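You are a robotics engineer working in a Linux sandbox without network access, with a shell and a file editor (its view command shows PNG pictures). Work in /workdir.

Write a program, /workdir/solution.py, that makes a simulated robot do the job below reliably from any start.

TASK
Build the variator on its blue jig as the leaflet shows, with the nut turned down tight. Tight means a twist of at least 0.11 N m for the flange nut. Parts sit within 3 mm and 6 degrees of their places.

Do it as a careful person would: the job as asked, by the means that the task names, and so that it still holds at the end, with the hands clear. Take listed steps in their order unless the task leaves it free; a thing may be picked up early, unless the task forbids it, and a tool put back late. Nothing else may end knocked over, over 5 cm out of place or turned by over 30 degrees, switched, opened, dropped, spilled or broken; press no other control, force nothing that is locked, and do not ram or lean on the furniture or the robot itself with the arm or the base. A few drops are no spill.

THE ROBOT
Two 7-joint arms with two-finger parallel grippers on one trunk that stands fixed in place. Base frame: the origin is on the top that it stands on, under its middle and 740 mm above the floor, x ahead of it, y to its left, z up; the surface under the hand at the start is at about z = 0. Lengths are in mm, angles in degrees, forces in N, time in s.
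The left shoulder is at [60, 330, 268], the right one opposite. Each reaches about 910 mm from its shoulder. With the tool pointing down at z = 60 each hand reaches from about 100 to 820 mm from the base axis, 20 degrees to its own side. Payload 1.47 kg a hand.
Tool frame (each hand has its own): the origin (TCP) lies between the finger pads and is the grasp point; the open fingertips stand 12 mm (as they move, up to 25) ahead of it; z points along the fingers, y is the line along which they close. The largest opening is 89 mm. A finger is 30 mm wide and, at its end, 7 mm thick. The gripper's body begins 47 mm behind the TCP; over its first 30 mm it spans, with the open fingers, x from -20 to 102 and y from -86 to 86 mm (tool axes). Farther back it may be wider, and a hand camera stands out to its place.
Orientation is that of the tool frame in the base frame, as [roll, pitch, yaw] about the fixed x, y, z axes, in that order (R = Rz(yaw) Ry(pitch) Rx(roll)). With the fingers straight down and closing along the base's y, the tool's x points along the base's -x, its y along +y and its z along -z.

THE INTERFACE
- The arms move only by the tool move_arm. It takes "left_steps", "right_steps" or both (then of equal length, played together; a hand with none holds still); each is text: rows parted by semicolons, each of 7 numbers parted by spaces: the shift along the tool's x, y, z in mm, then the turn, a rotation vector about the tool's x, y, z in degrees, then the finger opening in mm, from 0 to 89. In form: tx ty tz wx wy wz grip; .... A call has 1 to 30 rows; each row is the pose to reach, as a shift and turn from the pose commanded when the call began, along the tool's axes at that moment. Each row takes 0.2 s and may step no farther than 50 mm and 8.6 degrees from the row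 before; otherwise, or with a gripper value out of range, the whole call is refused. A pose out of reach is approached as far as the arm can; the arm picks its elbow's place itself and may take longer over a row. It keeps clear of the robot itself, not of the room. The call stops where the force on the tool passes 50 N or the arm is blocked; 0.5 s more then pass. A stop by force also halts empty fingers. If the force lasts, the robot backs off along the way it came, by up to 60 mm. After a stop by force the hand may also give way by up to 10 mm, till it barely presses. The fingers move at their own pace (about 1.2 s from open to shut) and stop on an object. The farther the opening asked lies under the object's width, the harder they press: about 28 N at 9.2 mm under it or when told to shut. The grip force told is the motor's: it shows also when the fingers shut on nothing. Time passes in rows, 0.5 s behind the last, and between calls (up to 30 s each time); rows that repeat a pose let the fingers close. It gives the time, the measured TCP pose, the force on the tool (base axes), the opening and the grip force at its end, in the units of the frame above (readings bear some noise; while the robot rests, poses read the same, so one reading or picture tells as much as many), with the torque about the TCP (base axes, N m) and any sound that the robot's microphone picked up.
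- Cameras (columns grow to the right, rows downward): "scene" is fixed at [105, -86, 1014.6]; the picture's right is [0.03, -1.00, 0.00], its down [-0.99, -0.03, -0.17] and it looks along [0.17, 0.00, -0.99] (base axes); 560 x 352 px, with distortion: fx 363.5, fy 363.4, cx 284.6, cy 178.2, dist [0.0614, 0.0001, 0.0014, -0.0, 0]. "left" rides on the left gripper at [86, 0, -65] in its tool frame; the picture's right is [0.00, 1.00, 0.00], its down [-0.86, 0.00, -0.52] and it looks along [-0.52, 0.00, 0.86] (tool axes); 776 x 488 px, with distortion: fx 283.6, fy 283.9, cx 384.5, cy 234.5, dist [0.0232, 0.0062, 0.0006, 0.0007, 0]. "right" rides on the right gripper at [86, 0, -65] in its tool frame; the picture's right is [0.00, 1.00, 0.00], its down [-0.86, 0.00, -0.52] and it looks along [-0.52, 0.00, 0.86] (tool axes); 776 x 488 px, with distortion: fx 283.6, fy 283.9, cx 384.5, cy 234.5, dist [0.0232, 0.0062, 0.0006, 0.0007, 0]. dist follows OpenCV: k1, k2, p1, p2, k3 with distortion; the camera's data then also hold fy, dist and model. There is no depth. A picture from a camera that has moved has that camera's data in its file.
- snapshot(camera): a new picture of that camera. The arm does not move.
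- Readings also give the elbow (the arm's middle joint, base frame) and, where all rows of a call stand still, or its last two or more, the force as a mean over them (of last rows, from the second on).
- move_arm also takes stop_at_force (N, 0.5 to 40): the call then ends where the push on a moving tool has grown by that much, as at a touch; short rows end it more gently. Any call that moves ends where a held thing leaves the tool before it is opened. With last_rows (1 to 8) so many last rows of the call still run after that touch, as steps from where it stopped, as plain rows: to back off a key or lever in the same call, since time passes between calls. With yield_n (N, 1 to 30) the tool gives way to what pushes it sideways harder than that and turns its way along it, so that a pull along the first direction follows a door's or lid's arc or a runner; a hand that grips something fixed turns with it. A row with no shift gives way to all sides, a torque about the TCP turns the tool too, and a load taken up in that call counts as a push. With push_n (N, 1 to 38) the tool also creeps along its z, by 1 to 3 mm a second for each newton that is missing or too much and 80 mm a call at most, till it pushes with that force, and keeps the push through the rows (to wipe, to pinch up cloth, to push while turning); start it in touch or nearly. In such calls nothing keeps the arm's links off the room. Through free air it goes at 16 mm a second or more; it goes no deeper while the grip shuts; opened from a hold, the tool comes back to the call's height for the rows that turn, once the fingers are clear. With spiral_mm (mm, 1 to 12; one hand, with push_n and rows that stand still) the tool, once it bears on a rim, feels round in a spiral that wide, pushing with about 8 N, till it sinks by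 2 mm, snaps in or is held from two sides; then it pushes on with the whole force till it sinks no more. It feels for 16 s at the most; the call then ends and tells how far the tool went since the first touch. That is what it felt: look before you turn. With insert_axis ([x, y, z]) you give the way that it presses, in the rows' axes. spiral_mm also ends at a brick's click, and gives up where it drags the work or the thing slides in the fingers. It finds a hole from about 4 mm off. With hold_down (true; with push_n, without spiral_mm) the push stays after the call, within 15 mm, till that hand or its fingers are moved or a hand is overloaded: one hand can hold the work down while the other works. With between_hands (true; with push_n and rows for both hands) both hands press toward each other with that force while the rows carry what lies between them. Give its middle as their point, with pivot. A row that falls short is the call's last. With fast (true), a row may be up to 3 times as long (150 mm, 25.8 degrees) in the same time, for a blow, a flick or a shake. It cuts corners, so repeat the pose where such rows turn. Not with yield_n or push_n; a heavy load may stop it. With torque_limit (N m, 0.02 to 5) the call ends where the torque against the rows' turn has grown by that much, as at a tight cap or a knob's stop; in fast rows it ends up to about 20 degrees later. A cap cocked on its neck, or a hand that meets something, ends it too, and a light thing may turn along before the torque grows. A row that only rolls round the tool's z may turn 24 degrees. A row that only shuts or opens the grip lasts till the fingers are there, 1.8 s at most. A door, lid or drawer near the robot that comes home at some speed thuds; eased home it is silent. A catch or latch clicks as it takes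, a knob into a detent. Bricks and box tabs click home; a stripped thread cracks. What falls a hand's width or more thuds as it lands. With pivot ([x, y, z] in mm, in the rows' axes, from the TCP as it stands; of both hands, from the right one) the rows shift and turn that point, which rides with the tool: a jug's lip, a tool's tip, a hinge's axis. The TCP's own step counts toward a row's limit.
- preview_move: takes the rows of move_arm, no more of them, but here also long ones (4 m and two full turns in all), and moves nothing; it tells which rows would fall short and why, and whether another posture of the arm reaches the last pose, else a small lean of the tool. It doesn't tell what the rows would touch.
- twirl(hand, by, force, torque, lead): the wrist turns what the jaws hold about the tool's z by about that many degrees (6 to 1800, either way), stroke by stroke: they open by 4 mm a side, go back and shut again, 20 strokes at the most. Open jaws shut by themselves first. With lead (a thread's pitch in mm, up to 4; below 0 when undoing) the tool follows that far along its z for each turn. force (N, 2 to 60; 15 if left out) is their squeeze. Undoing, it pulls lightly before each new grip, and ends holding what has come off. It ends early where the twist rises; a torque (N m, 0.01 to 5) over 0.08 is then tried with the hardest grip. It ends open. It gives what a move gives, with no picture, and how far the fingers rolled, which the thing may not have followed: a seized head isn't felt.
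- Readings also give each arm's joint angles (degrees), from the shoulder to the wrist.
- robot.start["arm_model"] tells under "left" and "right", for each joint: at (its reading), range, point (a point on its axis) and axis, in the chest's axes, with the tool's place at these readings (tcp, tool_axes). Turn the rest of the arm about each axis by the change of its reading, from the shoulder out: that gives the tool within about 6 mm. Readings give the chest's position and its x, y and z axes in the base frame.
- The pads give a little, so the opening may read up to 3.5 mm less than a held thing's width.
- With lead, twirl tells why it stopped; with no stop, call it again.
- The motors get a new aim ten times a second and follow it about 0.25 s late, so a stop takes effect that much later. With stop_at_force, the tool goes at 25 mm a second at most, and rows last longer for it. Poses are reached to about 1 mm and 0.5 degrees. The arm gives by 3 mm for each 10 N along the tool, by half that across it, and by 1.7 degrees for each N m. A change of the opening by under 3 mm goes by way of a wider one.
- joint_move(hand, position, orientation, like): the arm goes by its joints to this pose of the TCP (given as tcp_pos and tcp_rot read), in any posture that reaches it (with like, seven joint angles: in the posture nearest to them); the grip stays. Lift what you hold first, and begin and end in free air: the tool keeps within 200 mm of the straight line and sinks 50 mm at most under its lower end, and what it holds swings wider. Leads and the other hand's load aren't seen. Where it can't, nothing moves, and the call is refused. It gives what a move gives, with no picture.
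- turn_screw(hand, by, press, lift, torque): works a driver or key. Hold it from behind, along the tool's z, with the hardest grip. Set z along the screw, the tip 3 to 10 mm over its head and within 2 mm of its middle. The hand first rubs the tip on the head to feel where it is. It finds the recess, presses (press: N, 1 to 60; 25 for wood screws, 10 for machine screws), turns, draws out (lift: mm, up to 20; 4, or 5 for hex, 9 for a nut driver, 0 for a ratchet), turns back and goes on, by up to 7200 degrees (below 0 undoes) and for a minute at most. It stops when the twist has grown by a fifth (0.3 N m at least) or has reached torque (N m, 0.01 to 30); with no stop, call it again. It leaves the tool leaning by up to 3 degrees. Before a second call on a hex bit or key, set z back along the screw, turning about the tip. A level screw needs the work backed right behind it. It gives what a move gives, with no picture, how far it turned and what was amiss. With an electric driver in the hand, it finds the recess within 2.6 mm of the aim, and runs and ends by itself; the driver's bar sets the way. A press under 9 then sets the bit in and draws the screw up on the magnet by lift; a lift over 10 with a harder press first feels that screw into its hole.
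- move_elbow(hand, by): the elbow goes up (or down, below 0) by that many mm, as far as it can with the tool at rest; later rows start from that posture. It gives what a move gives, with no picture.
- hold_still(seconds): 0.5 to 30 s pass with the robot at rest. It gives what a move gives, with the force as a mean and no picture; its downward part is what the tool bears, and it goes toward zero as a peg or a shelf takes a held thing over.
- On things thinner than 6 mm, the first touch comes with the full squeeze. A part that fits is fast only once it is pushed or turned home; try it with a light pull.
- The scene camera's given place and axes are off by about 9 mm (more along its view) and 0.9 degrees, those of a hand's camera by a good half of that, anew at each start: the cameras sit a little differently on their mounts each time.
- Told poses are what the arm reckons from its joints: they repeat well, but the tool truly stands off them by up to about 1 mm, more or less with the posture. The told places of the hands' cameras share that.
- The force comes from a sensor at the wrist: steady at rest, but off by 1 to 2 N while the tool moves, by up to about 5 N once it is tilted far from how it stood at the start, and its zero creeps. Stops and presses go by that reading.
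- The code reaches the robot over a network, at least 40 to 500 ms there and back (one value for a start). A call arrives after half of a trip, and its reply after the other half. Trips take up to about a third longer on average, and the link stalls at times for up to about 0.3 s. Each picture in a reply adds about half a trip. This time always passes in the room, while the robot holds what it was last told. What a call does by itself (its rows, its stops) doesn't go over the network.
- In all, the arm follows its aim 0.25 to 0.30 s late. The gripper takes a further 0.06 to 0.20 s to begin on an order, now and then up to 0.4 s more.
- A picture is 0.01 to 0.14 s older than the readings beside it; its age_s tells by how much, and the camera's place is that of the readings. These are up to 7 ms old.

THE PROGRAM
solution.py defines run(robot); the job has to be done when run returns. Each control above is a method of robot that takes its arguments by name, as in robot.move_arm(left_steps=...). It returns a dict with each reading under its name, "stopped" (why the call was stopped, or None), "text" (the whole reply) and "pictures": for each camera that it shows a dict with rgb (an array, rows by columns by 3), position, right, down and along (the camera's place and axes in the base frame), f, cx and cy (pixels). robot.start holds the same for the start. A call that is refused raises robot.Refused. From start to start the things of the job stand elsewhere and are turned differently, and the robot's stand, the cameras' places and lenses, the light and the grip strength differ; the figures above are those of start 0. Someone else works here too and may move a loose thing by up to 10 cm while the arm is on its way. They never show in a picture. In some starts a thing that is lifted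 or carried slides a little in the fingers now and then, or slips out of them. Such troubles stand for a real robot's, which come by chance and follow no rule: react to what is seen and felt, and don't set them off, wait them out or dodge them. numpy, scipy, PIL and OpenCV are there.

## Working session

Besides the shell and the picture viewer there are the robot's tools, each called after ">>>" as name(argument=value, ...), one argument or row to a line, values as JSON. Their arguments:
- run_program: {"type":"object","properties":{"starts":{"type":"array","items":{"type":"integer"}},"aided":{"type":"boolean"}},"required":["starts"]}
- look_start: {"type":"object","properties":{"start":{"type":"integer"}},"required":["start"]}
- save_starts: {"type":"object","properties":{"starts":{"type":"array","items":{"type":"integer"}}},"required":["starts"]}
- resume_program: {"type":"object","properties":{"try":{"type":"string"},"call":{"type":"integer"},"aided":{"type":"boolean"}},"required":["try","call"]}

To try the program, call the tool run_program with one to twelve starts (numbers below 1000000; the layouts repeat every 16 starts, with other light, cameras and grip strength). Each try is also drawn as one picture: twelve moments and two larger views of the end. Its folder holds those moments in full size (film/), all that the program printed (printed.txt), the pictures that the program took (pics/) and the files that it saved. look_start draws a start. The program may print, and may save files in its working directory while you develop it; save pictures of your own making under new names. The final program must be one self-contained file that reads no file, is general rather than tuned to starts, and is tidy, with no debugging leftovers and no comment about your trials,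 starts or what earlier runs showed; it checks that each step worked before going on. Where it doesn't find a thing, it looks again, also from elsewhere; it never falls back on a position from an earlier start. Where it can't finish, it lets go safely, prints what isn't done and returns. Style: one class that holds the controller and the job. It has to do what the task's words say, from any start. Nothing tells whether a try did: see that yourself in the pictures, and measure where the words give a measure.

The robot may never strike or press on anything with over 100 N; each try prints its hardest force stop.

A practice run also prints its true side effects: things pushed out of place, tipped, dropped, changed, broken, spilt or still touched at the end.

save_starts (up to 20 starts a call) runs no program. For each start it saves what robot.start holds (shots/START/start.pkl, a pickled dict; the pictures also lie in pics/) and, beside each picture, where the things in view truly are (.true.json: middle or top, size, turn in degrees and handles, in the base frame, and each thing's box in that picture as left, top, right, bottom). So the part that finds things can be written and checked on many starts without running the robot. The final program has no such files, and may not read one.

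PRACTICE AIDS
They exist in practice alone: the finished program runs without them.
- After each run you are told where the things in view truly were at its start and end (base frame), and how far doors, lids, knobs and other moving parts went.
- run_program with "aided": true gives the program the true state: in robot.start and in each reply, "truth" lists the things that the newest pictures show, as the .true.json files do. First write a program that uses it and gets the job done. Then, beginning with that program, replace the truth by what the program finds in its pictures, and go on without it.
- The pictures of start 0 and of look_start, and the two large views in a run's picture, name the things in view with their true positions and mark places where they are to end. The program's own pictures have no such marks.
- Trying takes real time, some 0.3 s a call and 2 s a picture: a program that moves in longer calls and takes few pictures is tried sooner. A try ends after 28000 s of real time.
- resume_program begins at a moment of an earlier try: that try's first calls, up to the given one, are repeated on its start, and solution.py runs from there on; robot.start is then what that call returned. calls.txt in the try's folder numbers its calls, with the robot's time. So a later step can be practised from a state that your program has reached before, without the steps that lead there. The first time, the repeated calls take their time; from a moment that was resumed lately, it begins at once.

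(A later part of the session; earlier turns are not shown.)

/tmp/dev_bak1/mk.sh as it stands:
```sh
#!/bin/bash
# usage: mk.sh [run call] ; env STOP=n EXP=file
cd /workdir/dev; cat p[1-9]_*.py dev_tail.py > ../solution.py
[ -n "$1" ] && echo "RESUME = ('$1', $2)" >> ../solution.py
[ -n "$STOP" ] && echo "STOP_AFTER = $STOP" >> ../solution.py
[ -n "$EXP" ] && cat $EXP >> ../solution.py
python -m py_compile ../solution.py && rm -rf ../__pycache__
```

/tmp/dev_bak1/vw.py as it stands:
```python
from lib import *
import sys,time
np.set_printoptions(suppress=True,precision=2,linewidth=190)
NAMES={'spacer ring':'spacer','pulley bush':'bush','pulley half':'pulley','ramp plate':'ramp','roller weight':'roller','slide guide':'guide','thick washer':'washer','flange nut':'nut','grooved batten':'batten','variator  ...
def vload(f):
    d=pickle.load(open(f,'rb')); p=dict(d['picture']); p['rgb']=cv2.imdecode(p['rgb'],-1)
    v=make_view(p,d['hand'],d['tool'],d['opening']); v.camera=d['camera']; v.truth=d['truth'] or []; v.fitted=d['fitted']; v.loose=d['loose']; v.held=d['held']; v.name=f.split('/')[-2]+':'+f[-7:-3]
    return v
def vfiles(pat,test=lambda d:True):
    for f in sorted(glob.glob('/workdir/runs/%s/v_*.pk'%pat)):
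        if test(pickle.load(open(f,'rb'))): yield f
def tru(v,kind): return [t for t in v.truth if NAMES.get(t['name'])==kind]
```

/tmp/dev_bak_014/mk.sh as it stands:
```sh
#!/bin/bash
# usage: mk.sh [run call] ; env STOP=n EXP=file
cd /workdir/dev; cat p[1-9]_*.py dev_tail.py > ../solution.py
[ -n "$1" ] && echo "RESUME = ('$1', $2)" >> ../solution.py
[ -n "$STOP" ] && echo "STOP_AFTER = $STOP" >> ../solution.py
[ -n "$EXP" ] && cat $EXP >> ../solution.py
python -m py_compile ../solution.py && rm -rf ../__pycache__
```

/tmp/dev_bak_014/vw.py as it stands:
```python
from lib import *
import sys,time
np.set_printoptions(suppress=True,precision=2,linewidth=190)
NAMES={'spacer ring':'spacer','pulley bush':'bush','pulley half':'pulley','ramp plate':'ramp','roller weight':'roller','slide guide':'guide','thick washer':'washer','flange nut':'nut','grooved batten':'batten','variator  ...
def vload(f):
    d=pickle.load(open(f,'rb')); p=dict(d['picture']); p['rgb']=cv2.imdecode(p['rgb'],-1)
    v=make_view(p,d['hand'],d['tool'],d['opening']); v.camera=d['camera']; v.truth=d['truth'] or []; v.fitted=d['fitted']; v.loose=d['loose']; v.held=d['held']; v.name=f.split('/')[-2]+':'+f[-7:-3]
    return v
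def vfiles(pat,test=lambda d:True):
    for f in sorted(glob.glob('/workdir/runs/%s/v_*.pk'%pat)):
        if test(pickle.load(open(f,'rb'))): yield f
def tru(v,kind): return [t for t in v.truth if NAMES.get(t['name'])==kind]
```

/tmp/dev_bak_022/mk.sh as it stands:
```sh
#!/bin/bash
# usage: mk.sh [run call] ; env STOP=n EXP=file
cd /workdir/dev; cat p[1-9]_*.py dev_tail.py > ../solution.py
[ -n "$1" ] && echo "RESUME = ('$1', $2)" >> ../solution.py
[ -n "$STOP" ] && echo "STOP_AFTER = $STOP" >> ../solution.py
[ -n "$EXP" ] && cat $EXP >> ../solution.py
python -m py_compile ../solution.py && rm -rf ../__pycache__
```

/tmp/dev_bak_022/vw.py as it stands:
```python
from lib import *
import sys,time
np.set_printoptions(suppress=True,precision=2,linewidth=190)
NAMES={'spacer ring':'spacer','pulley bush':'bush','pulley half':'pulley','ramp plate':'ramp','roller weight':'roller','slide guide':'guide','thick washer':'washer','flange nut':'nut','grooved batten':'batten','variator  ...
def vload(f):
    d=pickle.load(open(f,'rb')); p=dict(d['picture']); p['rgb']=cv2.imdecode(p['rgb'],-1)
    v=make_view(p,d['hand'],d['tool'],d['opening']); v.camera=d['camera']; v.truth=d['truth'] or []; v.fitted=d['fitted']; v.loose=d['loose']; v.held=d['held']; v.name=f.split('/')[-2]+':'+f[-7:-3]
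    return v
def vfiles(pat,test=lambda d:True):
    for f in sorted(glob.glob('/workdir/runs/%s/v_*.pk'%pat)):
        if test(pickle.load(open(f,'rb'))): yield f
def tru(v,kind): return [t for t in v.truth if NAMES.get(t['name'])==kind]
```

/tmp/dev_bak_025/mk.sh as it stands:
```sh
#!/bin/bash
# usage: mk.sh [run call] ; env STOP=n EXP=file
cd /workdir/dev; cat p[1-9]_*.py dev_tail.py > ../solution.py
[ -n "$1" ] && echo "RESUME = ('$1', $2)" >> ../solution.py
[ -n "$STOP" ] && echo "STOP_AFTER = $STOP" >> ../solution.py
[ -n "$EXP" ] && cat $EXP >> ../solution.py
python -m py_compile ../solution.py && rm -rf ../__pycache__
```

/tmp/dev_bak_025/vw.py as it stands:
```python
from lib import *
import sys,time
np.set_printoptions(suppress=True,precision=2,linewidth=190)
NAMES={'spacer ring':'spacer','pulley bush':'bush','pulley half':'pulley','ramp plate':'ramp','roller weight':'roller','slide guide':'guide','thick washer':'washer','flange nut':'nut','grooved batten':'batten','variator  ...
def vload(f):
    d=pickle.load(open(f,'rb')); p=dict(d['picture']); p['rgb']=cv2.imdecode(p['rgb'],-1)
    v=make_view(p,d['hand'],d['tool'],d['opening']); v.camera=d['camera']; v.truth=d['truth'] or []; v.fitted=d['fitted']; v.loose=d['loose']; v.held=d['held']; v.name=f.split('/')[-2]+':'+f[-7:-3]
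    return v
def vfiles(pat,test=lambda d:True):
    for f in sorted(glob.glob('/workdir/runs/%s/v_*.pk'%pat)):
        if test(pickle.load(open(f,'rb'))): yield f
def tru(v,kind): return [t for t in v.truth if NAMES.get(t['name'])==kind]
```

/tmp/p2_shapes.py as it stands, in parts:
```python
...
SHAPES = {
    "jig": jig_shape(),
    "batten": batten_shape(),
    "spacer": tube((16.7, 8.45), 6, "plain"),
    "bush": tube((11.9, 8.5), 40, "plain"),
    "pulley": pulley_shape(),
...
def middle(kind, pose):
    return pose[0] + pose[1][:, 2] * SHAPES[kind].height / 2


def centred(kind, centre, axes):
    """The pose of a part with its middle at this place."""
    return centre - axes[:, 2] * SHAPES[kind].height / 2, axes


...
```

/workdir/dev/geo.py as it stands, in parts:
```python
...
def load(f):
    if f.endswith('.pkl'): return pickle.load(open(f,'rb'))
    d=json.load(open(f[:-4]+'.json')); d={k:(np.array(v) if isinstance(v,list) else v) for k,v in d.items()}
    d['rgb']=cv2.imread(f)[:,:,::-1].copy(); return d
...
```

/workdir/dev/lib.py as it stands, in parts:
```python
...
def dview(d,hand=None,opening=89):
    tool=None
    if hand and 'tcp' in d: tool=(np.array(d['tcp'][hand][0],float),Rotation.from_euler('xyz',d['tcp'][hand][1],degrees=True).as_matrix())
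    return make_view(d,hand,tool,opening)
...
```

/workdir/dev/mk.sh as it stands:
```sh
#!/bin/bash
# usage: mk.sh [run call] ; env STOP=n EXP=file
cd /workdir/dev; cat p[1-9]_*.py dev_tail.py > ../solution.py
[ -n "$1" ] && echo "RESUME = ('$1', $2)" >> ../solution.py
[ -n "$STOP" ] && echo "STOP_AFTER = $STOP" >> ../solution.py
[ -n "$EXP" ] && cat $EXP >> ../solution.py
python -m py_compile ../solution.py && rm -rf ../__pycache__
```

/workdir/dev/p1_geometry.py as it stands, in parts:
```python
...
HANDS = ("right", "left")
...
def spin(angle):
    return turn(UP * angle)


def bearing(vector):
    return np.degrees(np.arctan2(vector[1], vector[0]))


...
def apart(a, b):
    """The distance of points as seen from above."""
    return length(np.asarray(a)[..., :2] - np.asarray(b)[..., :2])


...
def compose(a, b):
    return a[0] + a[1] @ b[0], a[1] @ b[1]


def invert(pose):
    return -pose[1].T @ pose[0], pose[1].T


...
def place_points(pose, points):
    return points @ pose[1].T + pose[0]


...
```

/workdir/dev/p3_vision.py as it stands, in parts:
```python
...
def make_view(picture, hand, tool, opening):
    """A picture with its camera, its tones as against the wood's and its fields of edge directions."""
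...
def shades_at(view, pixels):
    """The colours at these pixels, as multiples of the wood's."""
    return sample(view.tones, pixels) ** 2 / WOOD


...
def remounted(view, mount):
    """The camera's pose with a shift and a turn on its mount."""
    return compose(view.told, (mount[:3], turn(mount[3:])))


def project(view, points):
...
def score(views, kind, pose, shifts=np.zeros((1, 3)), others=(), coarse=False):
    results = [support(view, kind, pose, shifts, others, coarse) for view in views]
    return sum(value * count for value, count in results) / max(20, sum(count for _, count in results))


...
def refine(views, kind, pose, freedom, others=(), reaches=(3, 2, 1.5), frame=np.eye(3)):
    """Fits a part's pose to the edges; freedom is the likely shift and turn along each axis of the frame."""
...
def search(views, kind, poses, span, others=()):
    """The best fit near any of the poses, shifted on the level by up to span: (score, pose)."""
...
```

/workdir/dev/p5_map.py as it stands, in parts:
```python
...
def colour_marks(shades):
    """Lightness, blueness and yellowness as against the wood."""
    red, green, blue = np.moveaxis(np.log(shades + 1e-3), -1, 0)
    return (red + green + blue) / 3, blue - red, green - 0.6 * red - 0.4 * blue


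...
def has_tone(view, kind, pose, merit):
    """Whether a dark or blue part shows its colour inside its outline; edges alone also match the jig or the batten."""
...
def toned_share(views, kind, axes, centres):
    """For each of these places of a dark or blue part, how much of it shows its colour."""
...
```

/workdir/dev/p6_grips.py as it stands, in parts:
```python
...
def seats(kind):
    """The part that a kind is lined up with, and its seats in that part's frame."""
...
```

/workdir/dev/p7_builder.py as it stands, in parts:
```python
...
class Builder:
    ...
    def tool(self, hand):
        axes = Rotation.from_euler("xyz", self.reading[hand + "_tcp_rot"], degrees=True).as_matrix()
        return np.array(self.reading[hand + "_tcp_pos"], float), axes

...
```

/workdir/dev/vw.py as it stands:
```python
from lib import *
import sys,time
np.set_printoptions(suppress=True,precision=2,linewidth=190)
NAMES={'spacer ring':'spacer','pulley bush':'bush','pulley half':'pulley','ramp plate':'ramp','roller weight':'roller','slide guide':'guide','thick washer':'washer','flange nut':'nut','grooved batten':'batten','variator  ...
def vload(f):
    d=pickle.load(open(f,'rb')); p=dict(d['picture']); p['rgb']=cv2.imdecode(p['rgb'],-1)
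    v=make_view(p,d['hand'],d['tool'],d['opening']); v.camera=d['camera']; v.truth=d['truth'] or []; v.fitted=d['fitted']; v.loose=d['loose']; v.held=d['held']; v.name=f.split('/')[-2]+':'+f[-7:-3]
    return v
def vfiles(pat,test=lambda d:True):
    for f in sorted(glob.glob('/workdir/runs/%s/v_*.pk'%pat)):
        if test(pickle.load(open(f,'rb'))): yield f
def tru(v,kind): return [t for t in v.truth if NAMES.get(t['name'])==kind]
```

View /workdir/dev/a.png

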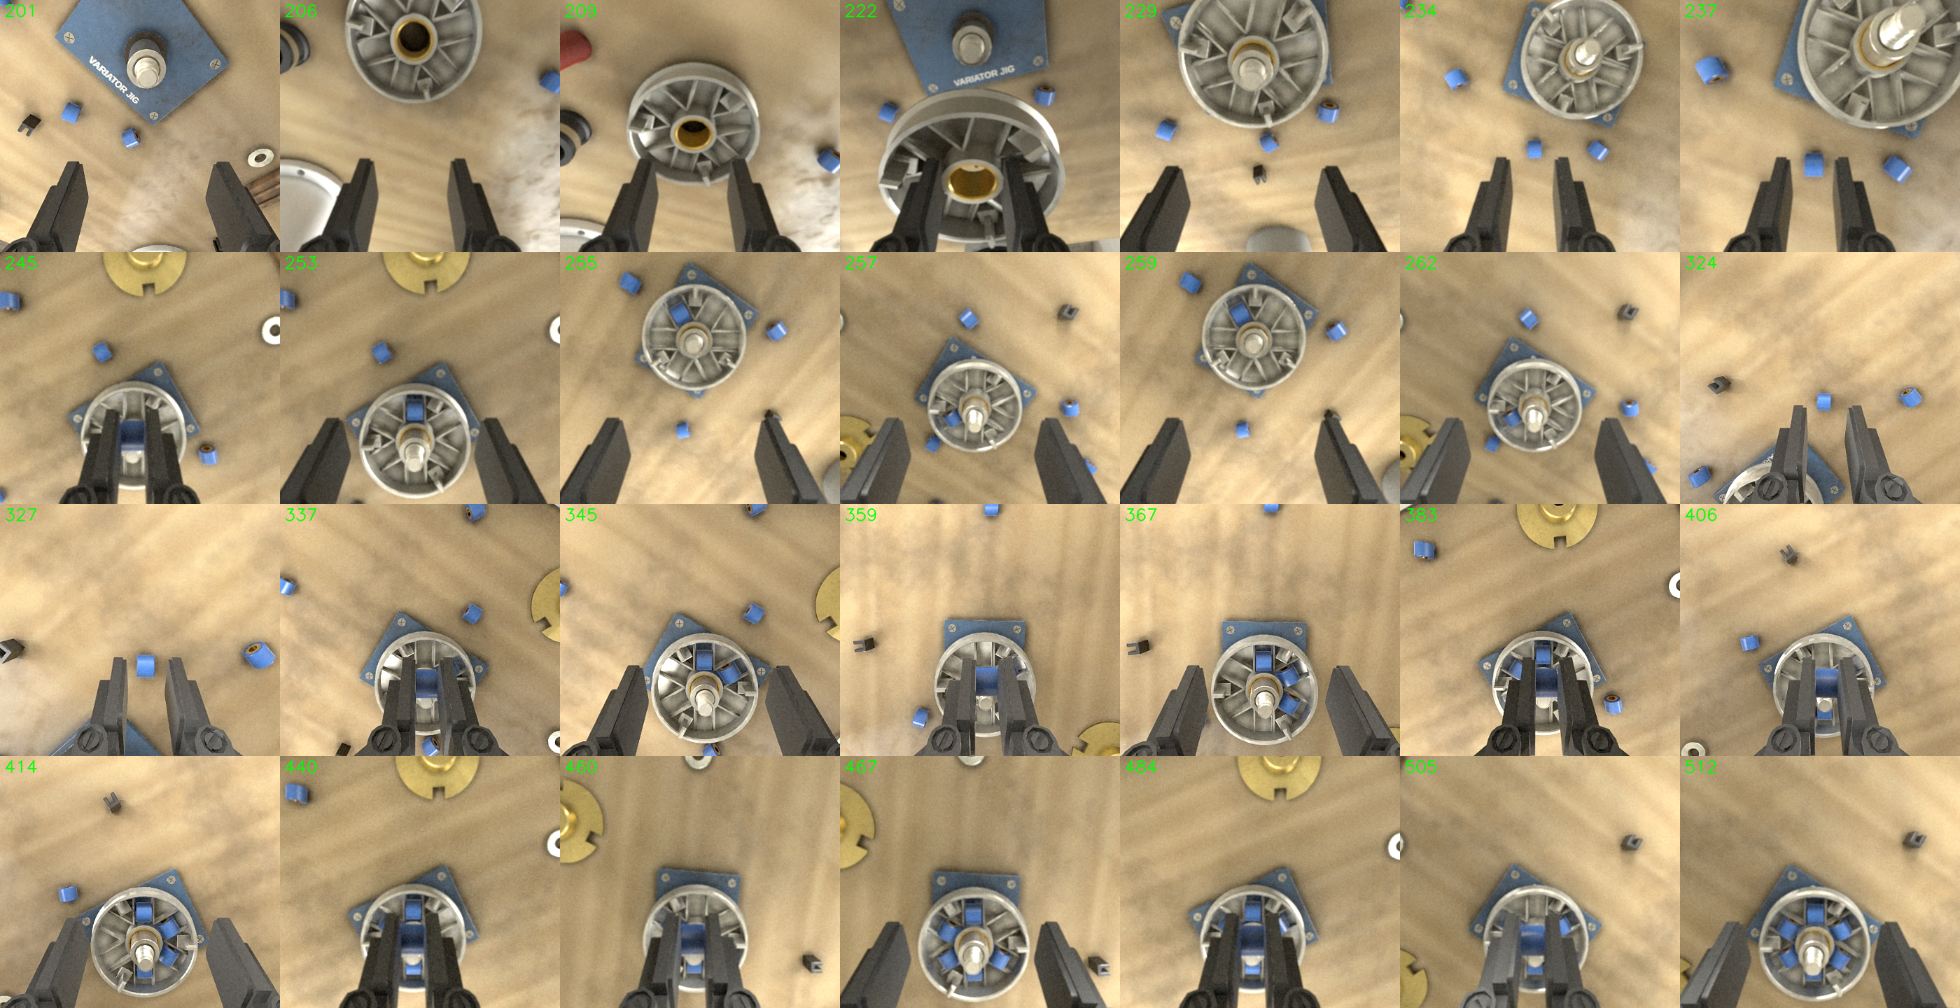

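```bash
cd /workdir/dev; grep -n "def load" -A8 geo.py; cat /workdir/runs/043_start108/pics/253_left.json | cut -c1-700; cat > t60.py <<'E'
from vw import *
R='/workdir/runs/043_start108/pics/'
for n in (253,255,257,345,512,517,519):
    f=glob.glob(R+'%03d_*.png'%n)[0]; hand=f.split('_')[-1][:-4]
    d=load(f[:-4]) if True else None
    v=dview(d,hand,70)
    m,pp=search([v],'pulley',[(np.array([300,-45,z]),spin(a)) for a in range(24,44,3) for z in (16,22,28)],9)
    pp=refine([v],'pulley',pp,[2,2,4,1,1,2]); 
    print(n,'pulley',pp[0],bearing(pp[1][:,0]).round(1),score([v],'pulley',pp)[0].round(2))
    others=[('pulley',pp)]
    for place in seats('roller')[1]:
        seat=compose(pp,place); poses=[centred('roller',middle('roller',seat),spin(a)@seat[1]) for a in (0,-5,5)]
        m,p=search([v],'roller',poses,2,others)
        inner=0.85*place_points(p,SHAPES['roller'].edges[:,:3])+0.15*middle('roller',p); sh=shades_at(v,project(v,inner)[None])[0]
        print('   ',middle('roller',seat),'merit %.2f off %.1f blue75 %.2f'%(m,apart(middle('roller',p),middle('roller',seat)),np.percentile(colour_marks(sh)[1],75)),has_tone(v,'roller',p,m))
E
python t60.py
```

```text
2:def load(f):
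3-    if f.endswith('.pkl'): return pickle.load(open(f,'rb'))
4-    d=json.load(open(f[:-4]+'.json')); d={k:(np.array(v) if isinstance(v,list) else v) for k,v in d.items()}
5-    d['rgb']=cv2.imread(f)[:,:,::-1].copy(); return d
6-def K(p): return np.array([[p['f'],0,p['cx']],[0,p['fy'],p['cy']],[0,0,1]])
7-def Rc(p): return np.array([p['right'],p['down'],p['along']])
8-def proj(p,X):
9-    X=np.asarray(X,float); c=(X-p['position'])@Rc(p).T
10-    x=c[...,0]/c[...,2]; y=c[...,1]/c[...,2]; k1,k2,p1,p2,k3=p['dist']; r=x*x+y*y
{"position": [365.4, -83.1, 218.9], "right": [-0.5047, -0.8633, -0.0026], "down": [-0.8585, 0.5015, 0.1079], "along": [-0.0918, 0.0567, -0.9942], "f": 283.6, "cx": 384.5, "cy": 234.5, "fy": 283.9, "dist": [0.0232, 0.0062, 0.0006, 0.0007, 0], "model": "radial", "age_s": 0.108}Traceback (most recent call last):
  File "/workdir/dev/t60.py", line 5, in <module>
    d=load(f[:-4]) if True else None
      ~~~~^^^^^^^^
  File "/workdir/dev/geo.py", line 4, in load
    d=json.load(open(f[:-4]+'.json')); d={k:(np.array(v) if isinstance(v,list) else v) for k,v in d.items()}
                ~~~~^^^^^^^^^^^^^^^^
FileNotFoundError: [Errno 2] No such file or directory: '/workdir/runs/043_start108/pics/253_.json'
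```

```bash
cd /workdir/dev; sed -i 's/d=load(f\[:-4\]) if True else None/d=load(f)/' t60.py; python t60.py; sed -n 1,58p p3_vision.py
```

```text
253 pulley [300.12 -41.88  30.53] 27.3 0.55
    [314.74 -18.84  45.01] merit 0.30 off 1.3 blue75 0.31 False
    [287.77 -17.59  45.07] merit 0.44 off 3.6 blue75 0.31 False
    [273.19 -40.31  45.58] merit 0.14 off 2.4 blue75 0.32 False
    [285.59 -64.29  46.04] merit 0.17 off 1.6 blue75 0.31 False
    [312.56 -65.55  45.98] merit 0.16 off 3.6 blue75 0.36 False
    [327.13 -42.83  45.47] merit 0.32 off 2.8 blue75 0.65 False
255 pulley [302.22 -43.11  30.63] 27.2 0.56
    [316.98 -20.37  45.42] merit 0.27 off 2.8 blue75 0.27 False
    [290.02 -19.04  45.64] merit 0.47 off 1.8 blue75 0.30 False
    [275.38 -41.73  45.85] merit 0.27 off 2.8 blue75 0.29 False
    [287.71 -65.75  45.83] merit 0.23 off 2.5 blue75 0.28 False
    [314.68 -67.08  45.61] merit 0.16 off 1.4 blue75 0.39 False
    [329.31 -44.39  45.4 ] merit 0.27 off 2.8 blue75 0.67 False
257 pulley [300.91 -48.58  30.28] 33.5 0.51
    [313.32 -24.19  44.61] merit 0.21 off 2.9 blue75 0.28 False
    [286.38 -25.82  45.28] merit 0.18 off 3.1 blue75 0.28 False
    [274.32 -49.97  45.95] merit 0.20 off 1.8 blue75 0.26 False
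    [289.21 -72.49  45.95] merit 0.17 off 1.8 blue75 0.26 False
    [316.15 -70.87  45.27] merit 0.07 off 1.0 blue75 0.30 False
    [328.21 -46.72  44.61] merit 0.12 off 2.5 blue75 0.90 False
345 pulley [300.54 -51.1   24.06] 27.6 0.58
    [315.02 -28.4   39.18] merit 0.39 off 2.3 blue75 0.34 False
    [288.05 -27.27  39.23] merit 0.22 off 2.0 blue75 0.27 False
    [273.58 -50.07  39.11] merit 0.33 off 0.7 blue75 0.30 False
    [286.1  -74.    38.94] merit 0.21 off 3.0 blue75 0.31 False
    [313.08 -75.12  38.89] merit 0.10 off 2.8 blue75 1.29 True
    [327.54 -52.32  39.01] merit 0.26 off 2.6 blue75 1.16 True
512 pulley [301.75 -47.07  30.11] 28.5 0.57
    [316.16 -23.83  44.47] merit 0.19 off 2.0 blue75 1.17 True
    [289.17 -23.13  45.02] merit 0.14 off 1.3 blue75 1.22 True
    [275.08 -46.15  45.66] merit 0.07 off 1.5 blue75 0.96 False
    [287.97 -69.87  45.74] merit 0.30 off 2.8 blue75 0.83 False
    [314.95 -70.57  45.19] merit 0.12 off 2.2 blue75 1.24 True
    [329.05 -47.55  44.56] merit 0.09 off 3.0 blue75 0.86 False
517 pulley [292.99 -46.03  26.93] 27.5 0.88
    [307.49 -23.31  42.02] merit 0.00 off 2.8 blue75 0.86 False
    [280.51 -22.14  42.02] merit 0.00 off 2.8 blue75 0.83 False
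    [266.01 -44.92  41.93] merit 0.00 off 2.8 blue75 1.05 False
    [278.49 -68.86  41.84] merit 0.22 off 2.3 blue75 0.70 False
    [305.46 -70.03  41.83] merit -0.21 off 2.2 blue75 0.40 False
    [319.96 -47.25  41.92] merit 0.00 off 2.8 blue75 1.01 False
519 pulley [296.54 -51.64  24.43] 27.1 0.56
    [311.31 -28.84  39.12] merit 0.18 off 3.9 blue75 1.03 True
    [284.35 -27.48  39.32] merit 0.71 off 3.2 blue75 0.39 False
    [269.69 -50.16  39.62] merit 0.22 off 2.3 blue75 1.12 True
    [282.   -74.19  39.73] merit 0.17 off 4.0 blue75 0.96 False
    [308.96 -75.55  39.53] merit 0.36 off 2.9 blue75 0.81 False
    [323.62 -52.87  39.23] merit 0.27 off 2.8 blue75 0.88 False
# ---------------------------------------------------------------- pictures

WOOD = np.float32([110, 90, 60])


def tip_depth(opening):
    """How far the fingertips stand ahead of the TCP."""
    return np.sqrt(55.0 ** 2 - ((opening - 17) / 2) ** 2) - 29.5


def pack(image):
    return np.int16(np.clip(image, -32, 32) * 1000)


def sample(packed, pixels):
    """A packed image's values at a two-dimensional array of pixel positions."""
    return cv2.remap(packed, pixels.astype(np.float32), None, cv2.INTER_LINEAR) * np.float32(0.001)


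def make_view(picture, hand, tool, opening):
    """A picture with its camera, its tones as against the wood's and its fields of edge directions."""
    axes = Rotation.from_matrix(np.array([picture[k] for k in ("right", "down", "along")], float).T).as_matrix()
    told, colours = (np.array(picture["position"], float), axes), picture["rgb"][..., :3] + np.float32(4)
    view = Record(size=np.array(colours.shape[1::-1]), hand=hand, tool=tool, opening=opening, told=told, camera=told,
                  focal=np.array([picture["f"], picture.get("fy", picture["f"])]),
                  centre=np.array([picture["cx"], picture["cy"]]), dist=picture.get("dist", np.zeros(5)))
    table = np.stack(np.meshgrid(np.arange(50, 490, 6), np.arange(-480, 330, 6), 0), -1)[:, :, 0]
    columns, rows = project(view, table)[in_sight(view, table)].astype(int).T
    wood = np.median(colours[rows, columns] if len(rows) > 100 else colours.reshape(-1, 3), axis=0)
    tones = np.sqrt(cv2.GaussianBlur(colours / wood, (0, 0), 0.6) * WOOD)
    field = edge_field(tones)
    view.tones, view.fields = pack(tones), (pack(field), pack(cv2.GaussianBlur(field, (0, 0), 1.0) * 1.2))
    return view


def shades_at(view, pixels):
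    """The colours at these pixels, as multiples of the wood's."""
    return sample(view.tones, pixels) ** 2 / WOOD


def edge_field(tones):
    """At each pixel the edge's strength (up to 1) and its doubled direction, as a vector."""
    gx, gy = (cv2.Sobel(tones, cv2.CV_32F, k, 1 - k, scale=1 / 8) for k in (1, 0))
    xx, xy, yy = (gx * gx).sum(2), (gx * gy).sum(2), (gy * gy).sum(2)
    return np.dstack([xx - yy, 2 * xy]) / (xx + yy + 0.25 ** 2)[..., None]


def remounted(view, mount):
    """The camera's pose with a shift and a turn on its mount."""
    return compose(view.told, (mount[:3], turn(mount[3:])))


def project(view, points):
    position, axes = view.camera
    local = (points - position) @ axes
    depth = np.maximum(local[..., 2], 1e-3)
    x, y = np.clip(local[..., 0] / depth, -3, 3), np.clip(local[..., 1] / depth, -3, 3)
    k1, k2, p1, p2, k3 = view.dist
```

```bash
cd /workdir/dev; STOP=4 ./mk.sh
```

```text
(no output)
```

>>> resume_program(
  try="043_start108",
  call=0,
)

```text
refused: call: 1 to 517 in that try
```

>>> save_starts(
  starts=[108],
)

```text
shots/108: start.pkl, pics/000_scene.true.json, pics/000_right.true.json, pics/000_left.true.json
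```

```bash
cd /workdir/dev; cat > x9.py <<'E'
_init=Builder.__init__
def init(self,robot):
    now=robot.start; robot.start=pickle.load(open('/workdir/shots/108/start.pkl','rb')); _init(self,robot)
    self.reading=now; self.aim={h:self.tool(h) for h in HANDS}; robot.n=1
Builder.__init__=init
E
STOP=4 EXP=x9.py ./mk.sh; ls ../shots/108
```

```text
pics
start.pkl
```

>>> resume_program(
  try="043_start108",
  call=1,
)

```text
start 108: the program ran to its end; ended at 481 s after 241 calls; force stops 0; side effects: none; picture: runs/045_start108/film.png
truly, at the start (base frame, mm): spacer ring middle [233.0, -179.0, 3.0], turned 93.0 degrees; pulley bush middle [368.0, 88.0, 20.0], turned -16.0 degrees; pulley half middle [294.0, 261.0, 17.0], turned -174.0 degrees; ramp plate middle [450.0, -145.0, 11.0], turned 7.0 degrees; roller weight middle [250.0, 60.0, 9.0], turned 138.0 degrees; roller weight middle [209.0, -36.0, 9.0], turned -160.0 degrees; roller weight middle [229.0, -99.0, 9.0], turned 73.0 degrees; roller weight middle [385.0, -56.0, 9.0], turned -180.0 degrees; roller weight middle [313.0, -25.0, 17.0], turned -40.0 degrees; roller weight middle [476.0, 1.0, 9.0], turned 58.0 degrees; slide guide middle [180.0, -340.0, 9.0], turned 115.0 degrees; slide guide middle [421.0, -432.0, 9.0], turned -36.0 degrees; slide guide middle [166.0, -14.0, 9.0], turned -173.0 degrees; thick washer middle [312.0, -226.0, 2.0], turned -13.0 degrees; flange nut middle [488.0, -271.0, 7.0], turned 115.0 degrees; grooved batten middle [340.0, -280.0, 7.0], turned -90.0 degrees
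truly, at the end (base frame, mm): spacer ring middle [233.0, -179.0, 3.0], turned 93.0 degrees; pulley bush middle [300.0, -45.0, 36.0], turned -9.0 degrees; pulley half middle [300.0, -45.0, 33.0], turned 150.0 degrees; ramp plate middle [450.0, -145.0, 11.0], turned 7.0 degrees; roller weight middle [250.0, 60.0, 9.0], turned 138.0 degrees; roller weight middle [209.0, -36.0, 9.0], turned -160.0 degrees; roller weight middle [229.0, -99.0, 9.0], turned 73.0 degrees; roller weight middle [385.0, -56.0, 9.0], turned -180.0 degrees; roller weight middle [323.0, -59.0, 31.0], turned 150.0 degrees; roller weight middle [476.0, 1.0, 9.0], turned 58.0 degrees; slide guide middle [180.0, -340.0, 9.0], turned 115.0 degrees; slide guide middle [421.0, -432.0, 9.0], turned -36.0 degrees; slide guide middle [166.0, -14.0, 9.0], turned -173.0 degrees; thick washer middle [312.0, -226.0, 2.0], turned -13.0 degrees; flange nut middle [488.0, -271.0, 7.0], turned 115.0 degrees; grooved batten middle [340.0, -280.0, 7.0], turned -90.0 degrees
65 136s SEEK spacer 1
70 142s SEEK spacer 3 [232.79 -178.87 3.00] [0.00 0.00 1.00] 0.57 [232.80 -178.77 3.00] [0.00 0.00 1.00] 0.57
74 149s FALLEN spacer [300.37 -43.88 10.30] [-0.13 0.04 -0.99] 0.72 [1.00]
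78 174s BLOCKED [-55.84 22.22 85.79]
79 174s SEEK spacer 0
84 180s SEEK spacer 2 [232.96 -178.98 3.00] [0.00 0.00 1.00] 0.60 [232.97 -178.96 3.00] [0.00 0.00 1.00] 0.60
88 187s FALLEN spacer [300.19 -45.17 10.39] [-0.12 -0.16 -0.98] 0.76 [1.00]
98 217s MISSED 29.60
101 221s SEEK spacer 0
106 227s SEEK spacer 2 [233.09 -178.48 3.00] [0.00 0.00 1.00] 0.60 [233.13 -178.24 3.00] [0.00 0.00 1.00] 0.60
110 234s FALLEN spacer [300.00 -44.53 10.42] [-0.17 0.05 -0.98] 0.76 [1.00]
120 264s MISSED 30.10
123 268s SEEK spacer 0
129 277s SEEK spacer 2 [232.69 -178.61 3.00] [0.00 0.00 1.00] 0.63 [232.72 -178.76 3.00] [0.00 0.00 1.00] 0.62
133 284s FALLEN spacer [299.65 -45.29 11.59] [-0.18 -0.12 -0.98] 0.70 [1.00]
137 305s BLOCKED [-54.07 -26.61 84.81]
138 306s SEEK spacer 0
143 313s SEEK spacer 2 [232.89 -178.93 3.00] [0.00 0.00 1.00] 0.61 [232.94 -178.77 3.00] [0.00 0.00 1.00] 0.60
147 320s FALLEN spacer [300.52 -44.30 8.48] [-0.13 -0.09 -0.99] 0.79 [1.00]
157 349s MISSED 29.60
160 353s SEEK spacer 0
165 360s SEEK spacer 2 [232.91 -178.84 3.00] [0.00 0.00 1.00] 0.62 [232.91 -178.82 3.00] [0.00 0.00 1.00] 0.62
169 367s FALLEN spacer [300.41 -44.21 9.40] [-0.16 -0.09 -0.98] 0.78 [1.00]
fitted 4 t 480.4 calls 242 MB 297
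```

```bash
cd /workdir/runs/045_start108; grep -v " jm \| mv \|no way" log.txt | sed -n '1,8p;/^169 /,$p' | cut -c1-150; cd /workdir/dev; python - <<'E'
import cv2,glob,numpy as np
R='/workdir/runs/045_start108/'
fs=sorted(glob.glob(R+'c_*'))
fs=fs[:2]+[f for f in fs if 'seated' in f or 'base' in f][-8:]
ims=[cv2.imread(f) for f in fs]
ims+=[ims[0]*0]*(-len(ims)%5)
cv2.imwrite('a.png',np.vstack([np.hstack(ims[i:i+5]) for i in range(0,len(ims),5)]))
E
```

```text
41 74s checkpoint 0
41 74s PLAN roller table_goals left 28.11 [318.88 -19.00 35.00] 46.48 -0.00
44 101s sight roller [312.71 -25.82 17.00] 139.21 0.82
61 132s PLAN spacer seat_goals left 5.92 [231.97 -179.66 25.84] 120.00 -0.00
64 135s sight spacer [232.99 -178.66 3.00] 0.00 0.48
65 136s SEEK spacer 1
70 142s SEEK spacer 3 [232.79 -178.87 3.00] [0.00 0.00 1.00] 0.57 [232.80 -178.77 3.00] [0.00 0.00 1.00] 0.57
74 149s FALLEN spacer [300.37 -43.88 10.30] [-0.13 0.04 -0.99] 0.72 [1.00]
169 367s FALLEN spacer [300.41 -44.21 9.40] [-0.16 -0.09 -0.98] 0.78 [1.00]
169 367s seated spacer [299.49 -44.00 19.00] 1.17 60.08 0.62
169 367s checkpoint 1
169 367s PLAN bush seat_goals left 2.82 [367.57 87.66 49.39] 120.00 -0.00
172 383s sight bush [368.01 88.14 20.00] -10.00 0.76
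175 388s sight bush [367.94 87.99 19.73] -10.00 0.66
184 399s hold [-0.20 0.30 0.17] [0.00 0.00 0.00] 0.92
184 399s base jig [299.42 -45.23 -0.20] [-0.23 -0.08 -0.20] -0.02 0.68
186 405s short bush 0 0 -3.24
191 409s seated bush [300.94 -46.48 41.80] 1.96 39.98 0.68
191 409s checkpoint 2
191 409s PLAN pulley seat_goals left 7.20 [293.59 259.82 40.64] -174.33 -0.00
194 413s sight pulley [293.64 260.74 16.50] 95.96 0.81
197 418s sight pulley [293.87 260.59 16.23] 96.00 0.74
208 432s hold [-0.30 -0.15 0.20] [0.00 0.00 0.15] 0.78
208 432s base jig [299.70 -45.22 -0.18] [0.28 0.02 0.02] 0.14 0.62
210 438s short pulley 0 0 -2.99
215 443s seated pulley [299.41 -45.98 38.32] 0.81 60.24 0.48
215 443s checkpoint 3
215 443s PLAN roller seat_goals left 9.21 [445.02 137.27 39.16] 89.80 -25.00
219 450s sight roller [444.43 134.16 9.00] -90.52 0.77
222 454s sight roller [444.47 134.25 9.04] -90.46 0.80
235 470s hold [-0.29 0.69 -0.02] [-0.00 -0.00 1.15] 0.56
235 470s base pulley [301.09 -45.07 22.68] [1.68 0.91 0.86] 59.52 0.61
237 475s short roller 0 0 0.06
242 480s base pulley [300.30 -46.47 22.34] [-0.79 -1.40 -0.33] 61.90 0.61
242 480s seated roller [324.19 -60.60 37.34] 1.42 -29.78 0.71
242 480s checkpoint 4
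```

View /workdir/dev/a.png

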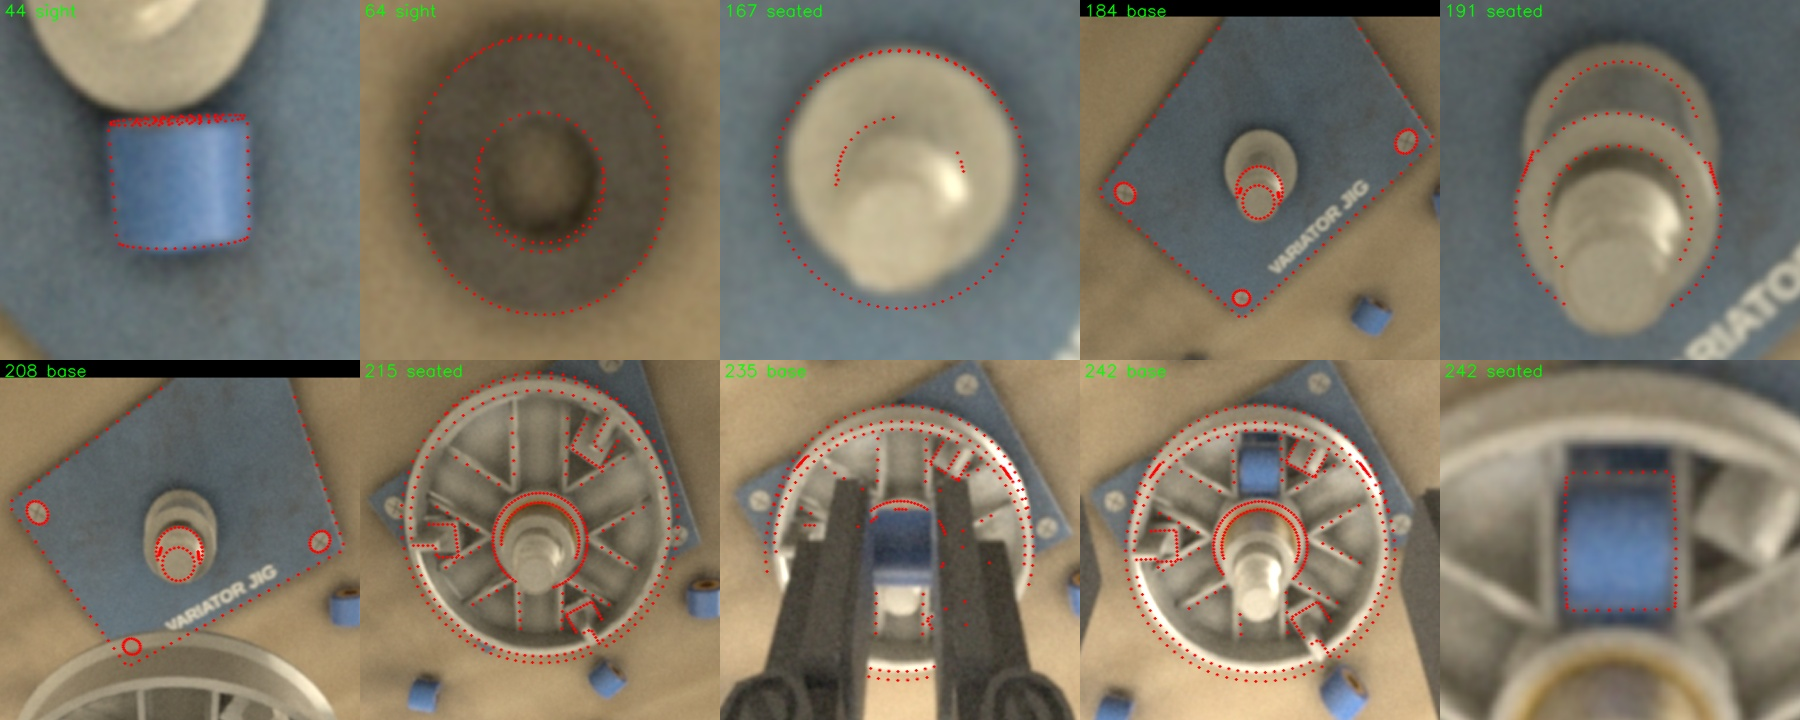

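```bash
cd /workdir/dev; cat > t60.py <<'E'
from vw import *
R='/workdir/runs/043_start108/pics/'
S=pickle.load(open('/workdir/runs/045_start108/state_242.pk','rb'))
nom={}
for f in sorted(glob.glob('/workdir/runs/045_start108/v_*.pk'))[:12]:
    v=vload(f); nom[v.hand]=compose(invert(v.tool),v.told)
def pic(n,opening=70):
    f=glob.glob(R+'%03d_*.png'%n)[0]; hand=f.split('_')[-1][:-4]; d=load(f)
    v=make_view(d,hand,None,opening); v=make_view(d,hand,compose(v.told,invert(nom[hand])),opening); v.camera=remounted(v,S['mounts'][hand]); return v
if __name__=='__main__':
  for n in (253,255,257,345,512,519,521):
    v=pic(n)
    m,pp=search([v],'pulley',[(np.array([300,-45,22]),spin(a)) for a in range(54,70,3)],3)
    print(n,'pulley',pp[0],bearing(pp[1][:,0]).round(1),score([v],'pulley',pp)[0].round(2))
    others=[('pulley',pp),('bush',(np.array([300,-45,22]),np.eye(3))),('jig',S['fitted'][0].pose)]
    for place in seats('roller')[1]:
        seat=compose(pp,place); poses=[centred('roller',middle('roller',seat),spin(a)@seat[1]) for a in (0,-5,5)]
        m,p=search([v],'roller',poses,2,others)
        inner=0.85*place_points(p,SHAPES['roller'].edges[:,:3])+0.15*middle('roller',p); sh=shades_at(v,project(v,inner)[None])[0]
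        print('   ',middle('roller',seat)[:2].round(),'merit %.2f off %.1f blue75 %.2f'%(m,apart(middle('roller',p),middle('roller',seat)),np.percentile(colour_marks(sh)[1],75)),has_tone(v,'roller',p,m), 'share %.2f'%toned_share([v],'roller',seat[1],middle('roller',seat)[None])[0])
E
python t60.py; grep -h " seated " ../runs/03[0-7]*/log.txt ../runs/042*/log.txt | awk '{k=$4; m=$NF; print k, m}' | sort -k1,1 -k2,2n | awk '{a[$1]=a[$1]" "$2} END{for(k in a){n=split(a[k],x," "); print k,n,x[1],x[2],x[3],x[int(n*0.05)+1],x[int(n*.1)+1],x[int(n/2)]}}'; grep -h " sight " ../runs/03[0-7]*/log.txt ../runs/042*/log.txt | awk '{k=$4; m=$NF; print k, m}' | sort -k1,1 -k2,2n | awk '{a[$1]=a[$1]" "$2} END{for(k in a){n=split(a[k],x," "); printf "%s %d:",k,n; for(i=1;i<14;i++) printf " %s",x[i]; print " med",x[int(n/2)]}}'
```

```text
253 pulley [300.04 -45.23  22.  ] 60.9 0.71
    [300. -18.] merit 0.32 off 2.7 blue75 0.33 False share 0.00
    [276. -32.] merit 0.65 off 2.6 blue75 0.31 False share 0.00
    [277. -59.] merit 0.31 off 2.0 blue75 0.31 False share 0.00
    [300. -72.] merit 0.29 off 2.7 blue75 0.31 False share 0.00
    [324. -58.] merit 0.67 off 1.1 blue75 1.28 True share 0.95
    [323. -31.] merit 0.26 off 2.2 blue75 0.30 False share 0.00
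255 pulley [299.98 -45.38  22.  ] 60.8 0.73
    [300. -18.] merit 0.72 off 1.0 blue75 0.25 False share 0.00
    [276. -32.] merit 0.76 off 1.0 blue75 0.24 False share 0.00
    [277. -59.] merit 0.58 off 3.6 blue75 0.27 False share 0.00
    [300. -72.] merit 0.51 off 3.2 blue75 0.28 False share 0.00
    [324. -59.] merit 0.72 off 1.0 blue75 1.28 True share 1.00
    [323. -32.] merit 0.59 off 0.9 blue75 0.26 False share 0.00
257 pulley [299.11 -45.62  22.  ] 61.0 0.62
    [299. -19.] merit 0.41 off 2.7 blue75 0.28 False share 0.00
    [275. -33.] merit 0.28 off 1.6 blue75 0.27 False share 0.00
    [276. -60.] merit 0.37 off 2.6 blue75 0.24 False share 0.00
    [300. -73.] merit 0.31 off 1.7 blue75 0.27 False share 0.00
    [323. -59.] merit 0.49 off 0.7 blue75 1.22 True share 0.54
    [322. -32.] merit 0.62 off 4.2 blue75 0.26 False share 0.00
345 pulley [299.31 -45.54  22.  ] 60.7 0.75
    [299. -19.] merit 0.30 off 3.0 blue75 0.30 False share 0.00
    [276. -32.] merit 0.34 off 3.2 blue75 0.30 False share 0.00
    [276. -59.] merit 0.48 off 2.7 blue75 0.30 False share 0.00
    [300. -73.] merit 0.39 off 2.3 blue75 0.31 False share 0.00
    [323. -59.] merit 0.56 off 0.2 blue75 1.28 True share 0.65
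    [323. -32.] merit 0.76 off 1.3 blue75 1.24 True share 0.95
512 pulley [298.67 -45.12  22.  ] 62.6 0.69
    [297. -18.] merit 0.53 off 0.8 blue75 1.27 True share 0.51
    [275. -33.] merit 0.53 off 1.5 blue75 1.28 True share 0.59
    [276. -60.] merit 0.67 off 1.0 blue75 1.31 True share 0.97
    [300. -72.] merit 0.43 off 0.4 blue75 1.26 True share 0.65
    [323. -58.] merit 0.41 off 0.8 blue75 1.20 True share 0.54
    [321. -31.] merit 0.70 off 0.9 blue75 0.80 False share 0.24
519 pulley [298.5  -45.03  22.  ] 62.2 0.62
    [297. -18.] merit 0.53 off 1.0 blue75 0.64 False share 0.22
    [275. -32.] merit 0.56 off 2.0 blue75 0.45 False share 0.11
    [276. -59.] merit 0.29 off 1.0 blue75 1.11 True share 0.54
    [300. -72.] merit 0.43 off 0.3 blue75 0.95 False share 0.35
    [322. -58.] merit 0.43 off 1.4 blue75 1.16 True share 0.57
    [321. -31.] merit 0.41 off 0.8 blue75 1.03 True share 0.54
521 pulley [298.67 -45.48  22.  ] 62.6 0.73
    [297. -19.] merit 0.67 off 0.4 blue75 1.13 True share 0.62
    [275. -33.] merit 0.57 off 0.7 blue75 1.14 True share 0.54
    [276. -60.] merit 0.48 off 1.1 blue75 1.23 True share 0.62
    [300. -72.] merit 0.63 off 0.9 blue75 1.15 True share 0.81
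    [323. -58.] merit 0.49 off 1.1 blue75 1.20 True share 0.65
    [321. -31.] merit 0.44 off 0.3 blue75 1.16 True share 0.57
ramp 30 0.66 0.69 0.73 0.69 0.78 0.84
spacer 36 0.51 0.51 0.53 0.51 0.53 0.59
guide 96 0.15 0.30 0.35 0.36 0.39 0.59
washer 30 0.77 0.77 0.81 0.77 0.81 0.85
nut 28 0.52 0.55 0.56 0.55 0.56 0.62
pulley 40 0.18 0.25 0.27 0.27 0.60 0.80
bush 37 0.63 0.80 0.83 0.80 0.83 0.89
roller 195 0.40 0.55 0.55 0.67 0.69 0.76
ramp 75: 0.05 0.48 0.59 0.60 0.61 0.62 0.66 0.71 0.71 0.72 0.72 0.72 0.72 med 0.80
spacer 103: -0.01 -0.01 0.00 0.01 0.36 0.50 0.55 0.56 0.56 0.57 0.58 0.59 0.59 med 0.69
guide 341: -0.03 -0.02 0.05 0.08 0.12 0.14 0.14 0.15 0.19 0.20 0.21 0.22 0.22 med 0.63
washer 81: 0.43 0.60 0.63 0.69 0.72 0.73 0.74 0.75 0.75 0.76 0.76 0.76 0.76 med 0.83
nut 131: -0.04 -0.00 0.04 0.05 0.32 0.35 0.38 0.42 0.44 0.53 0.54 0.55 0.56 med 0.74
pulley 92: -0.04 0.71 0.73 0.74 0.75 0.76 0.77 0.77 0.77 0.78 0.78 0.78 0.78 med 0.83
bush 108: 0.56 0.59 0.60 0.63 0.65 0.65 0.65 0.65 0.65 0.65 0.66 0.66 0.66 med 0.76
roller 568: -0.02 -0.00 -0.00 0.02 0.02 0.03 0.08 0.51 0.53 0.57 0.61 0.63 0.64 med 0.80
```

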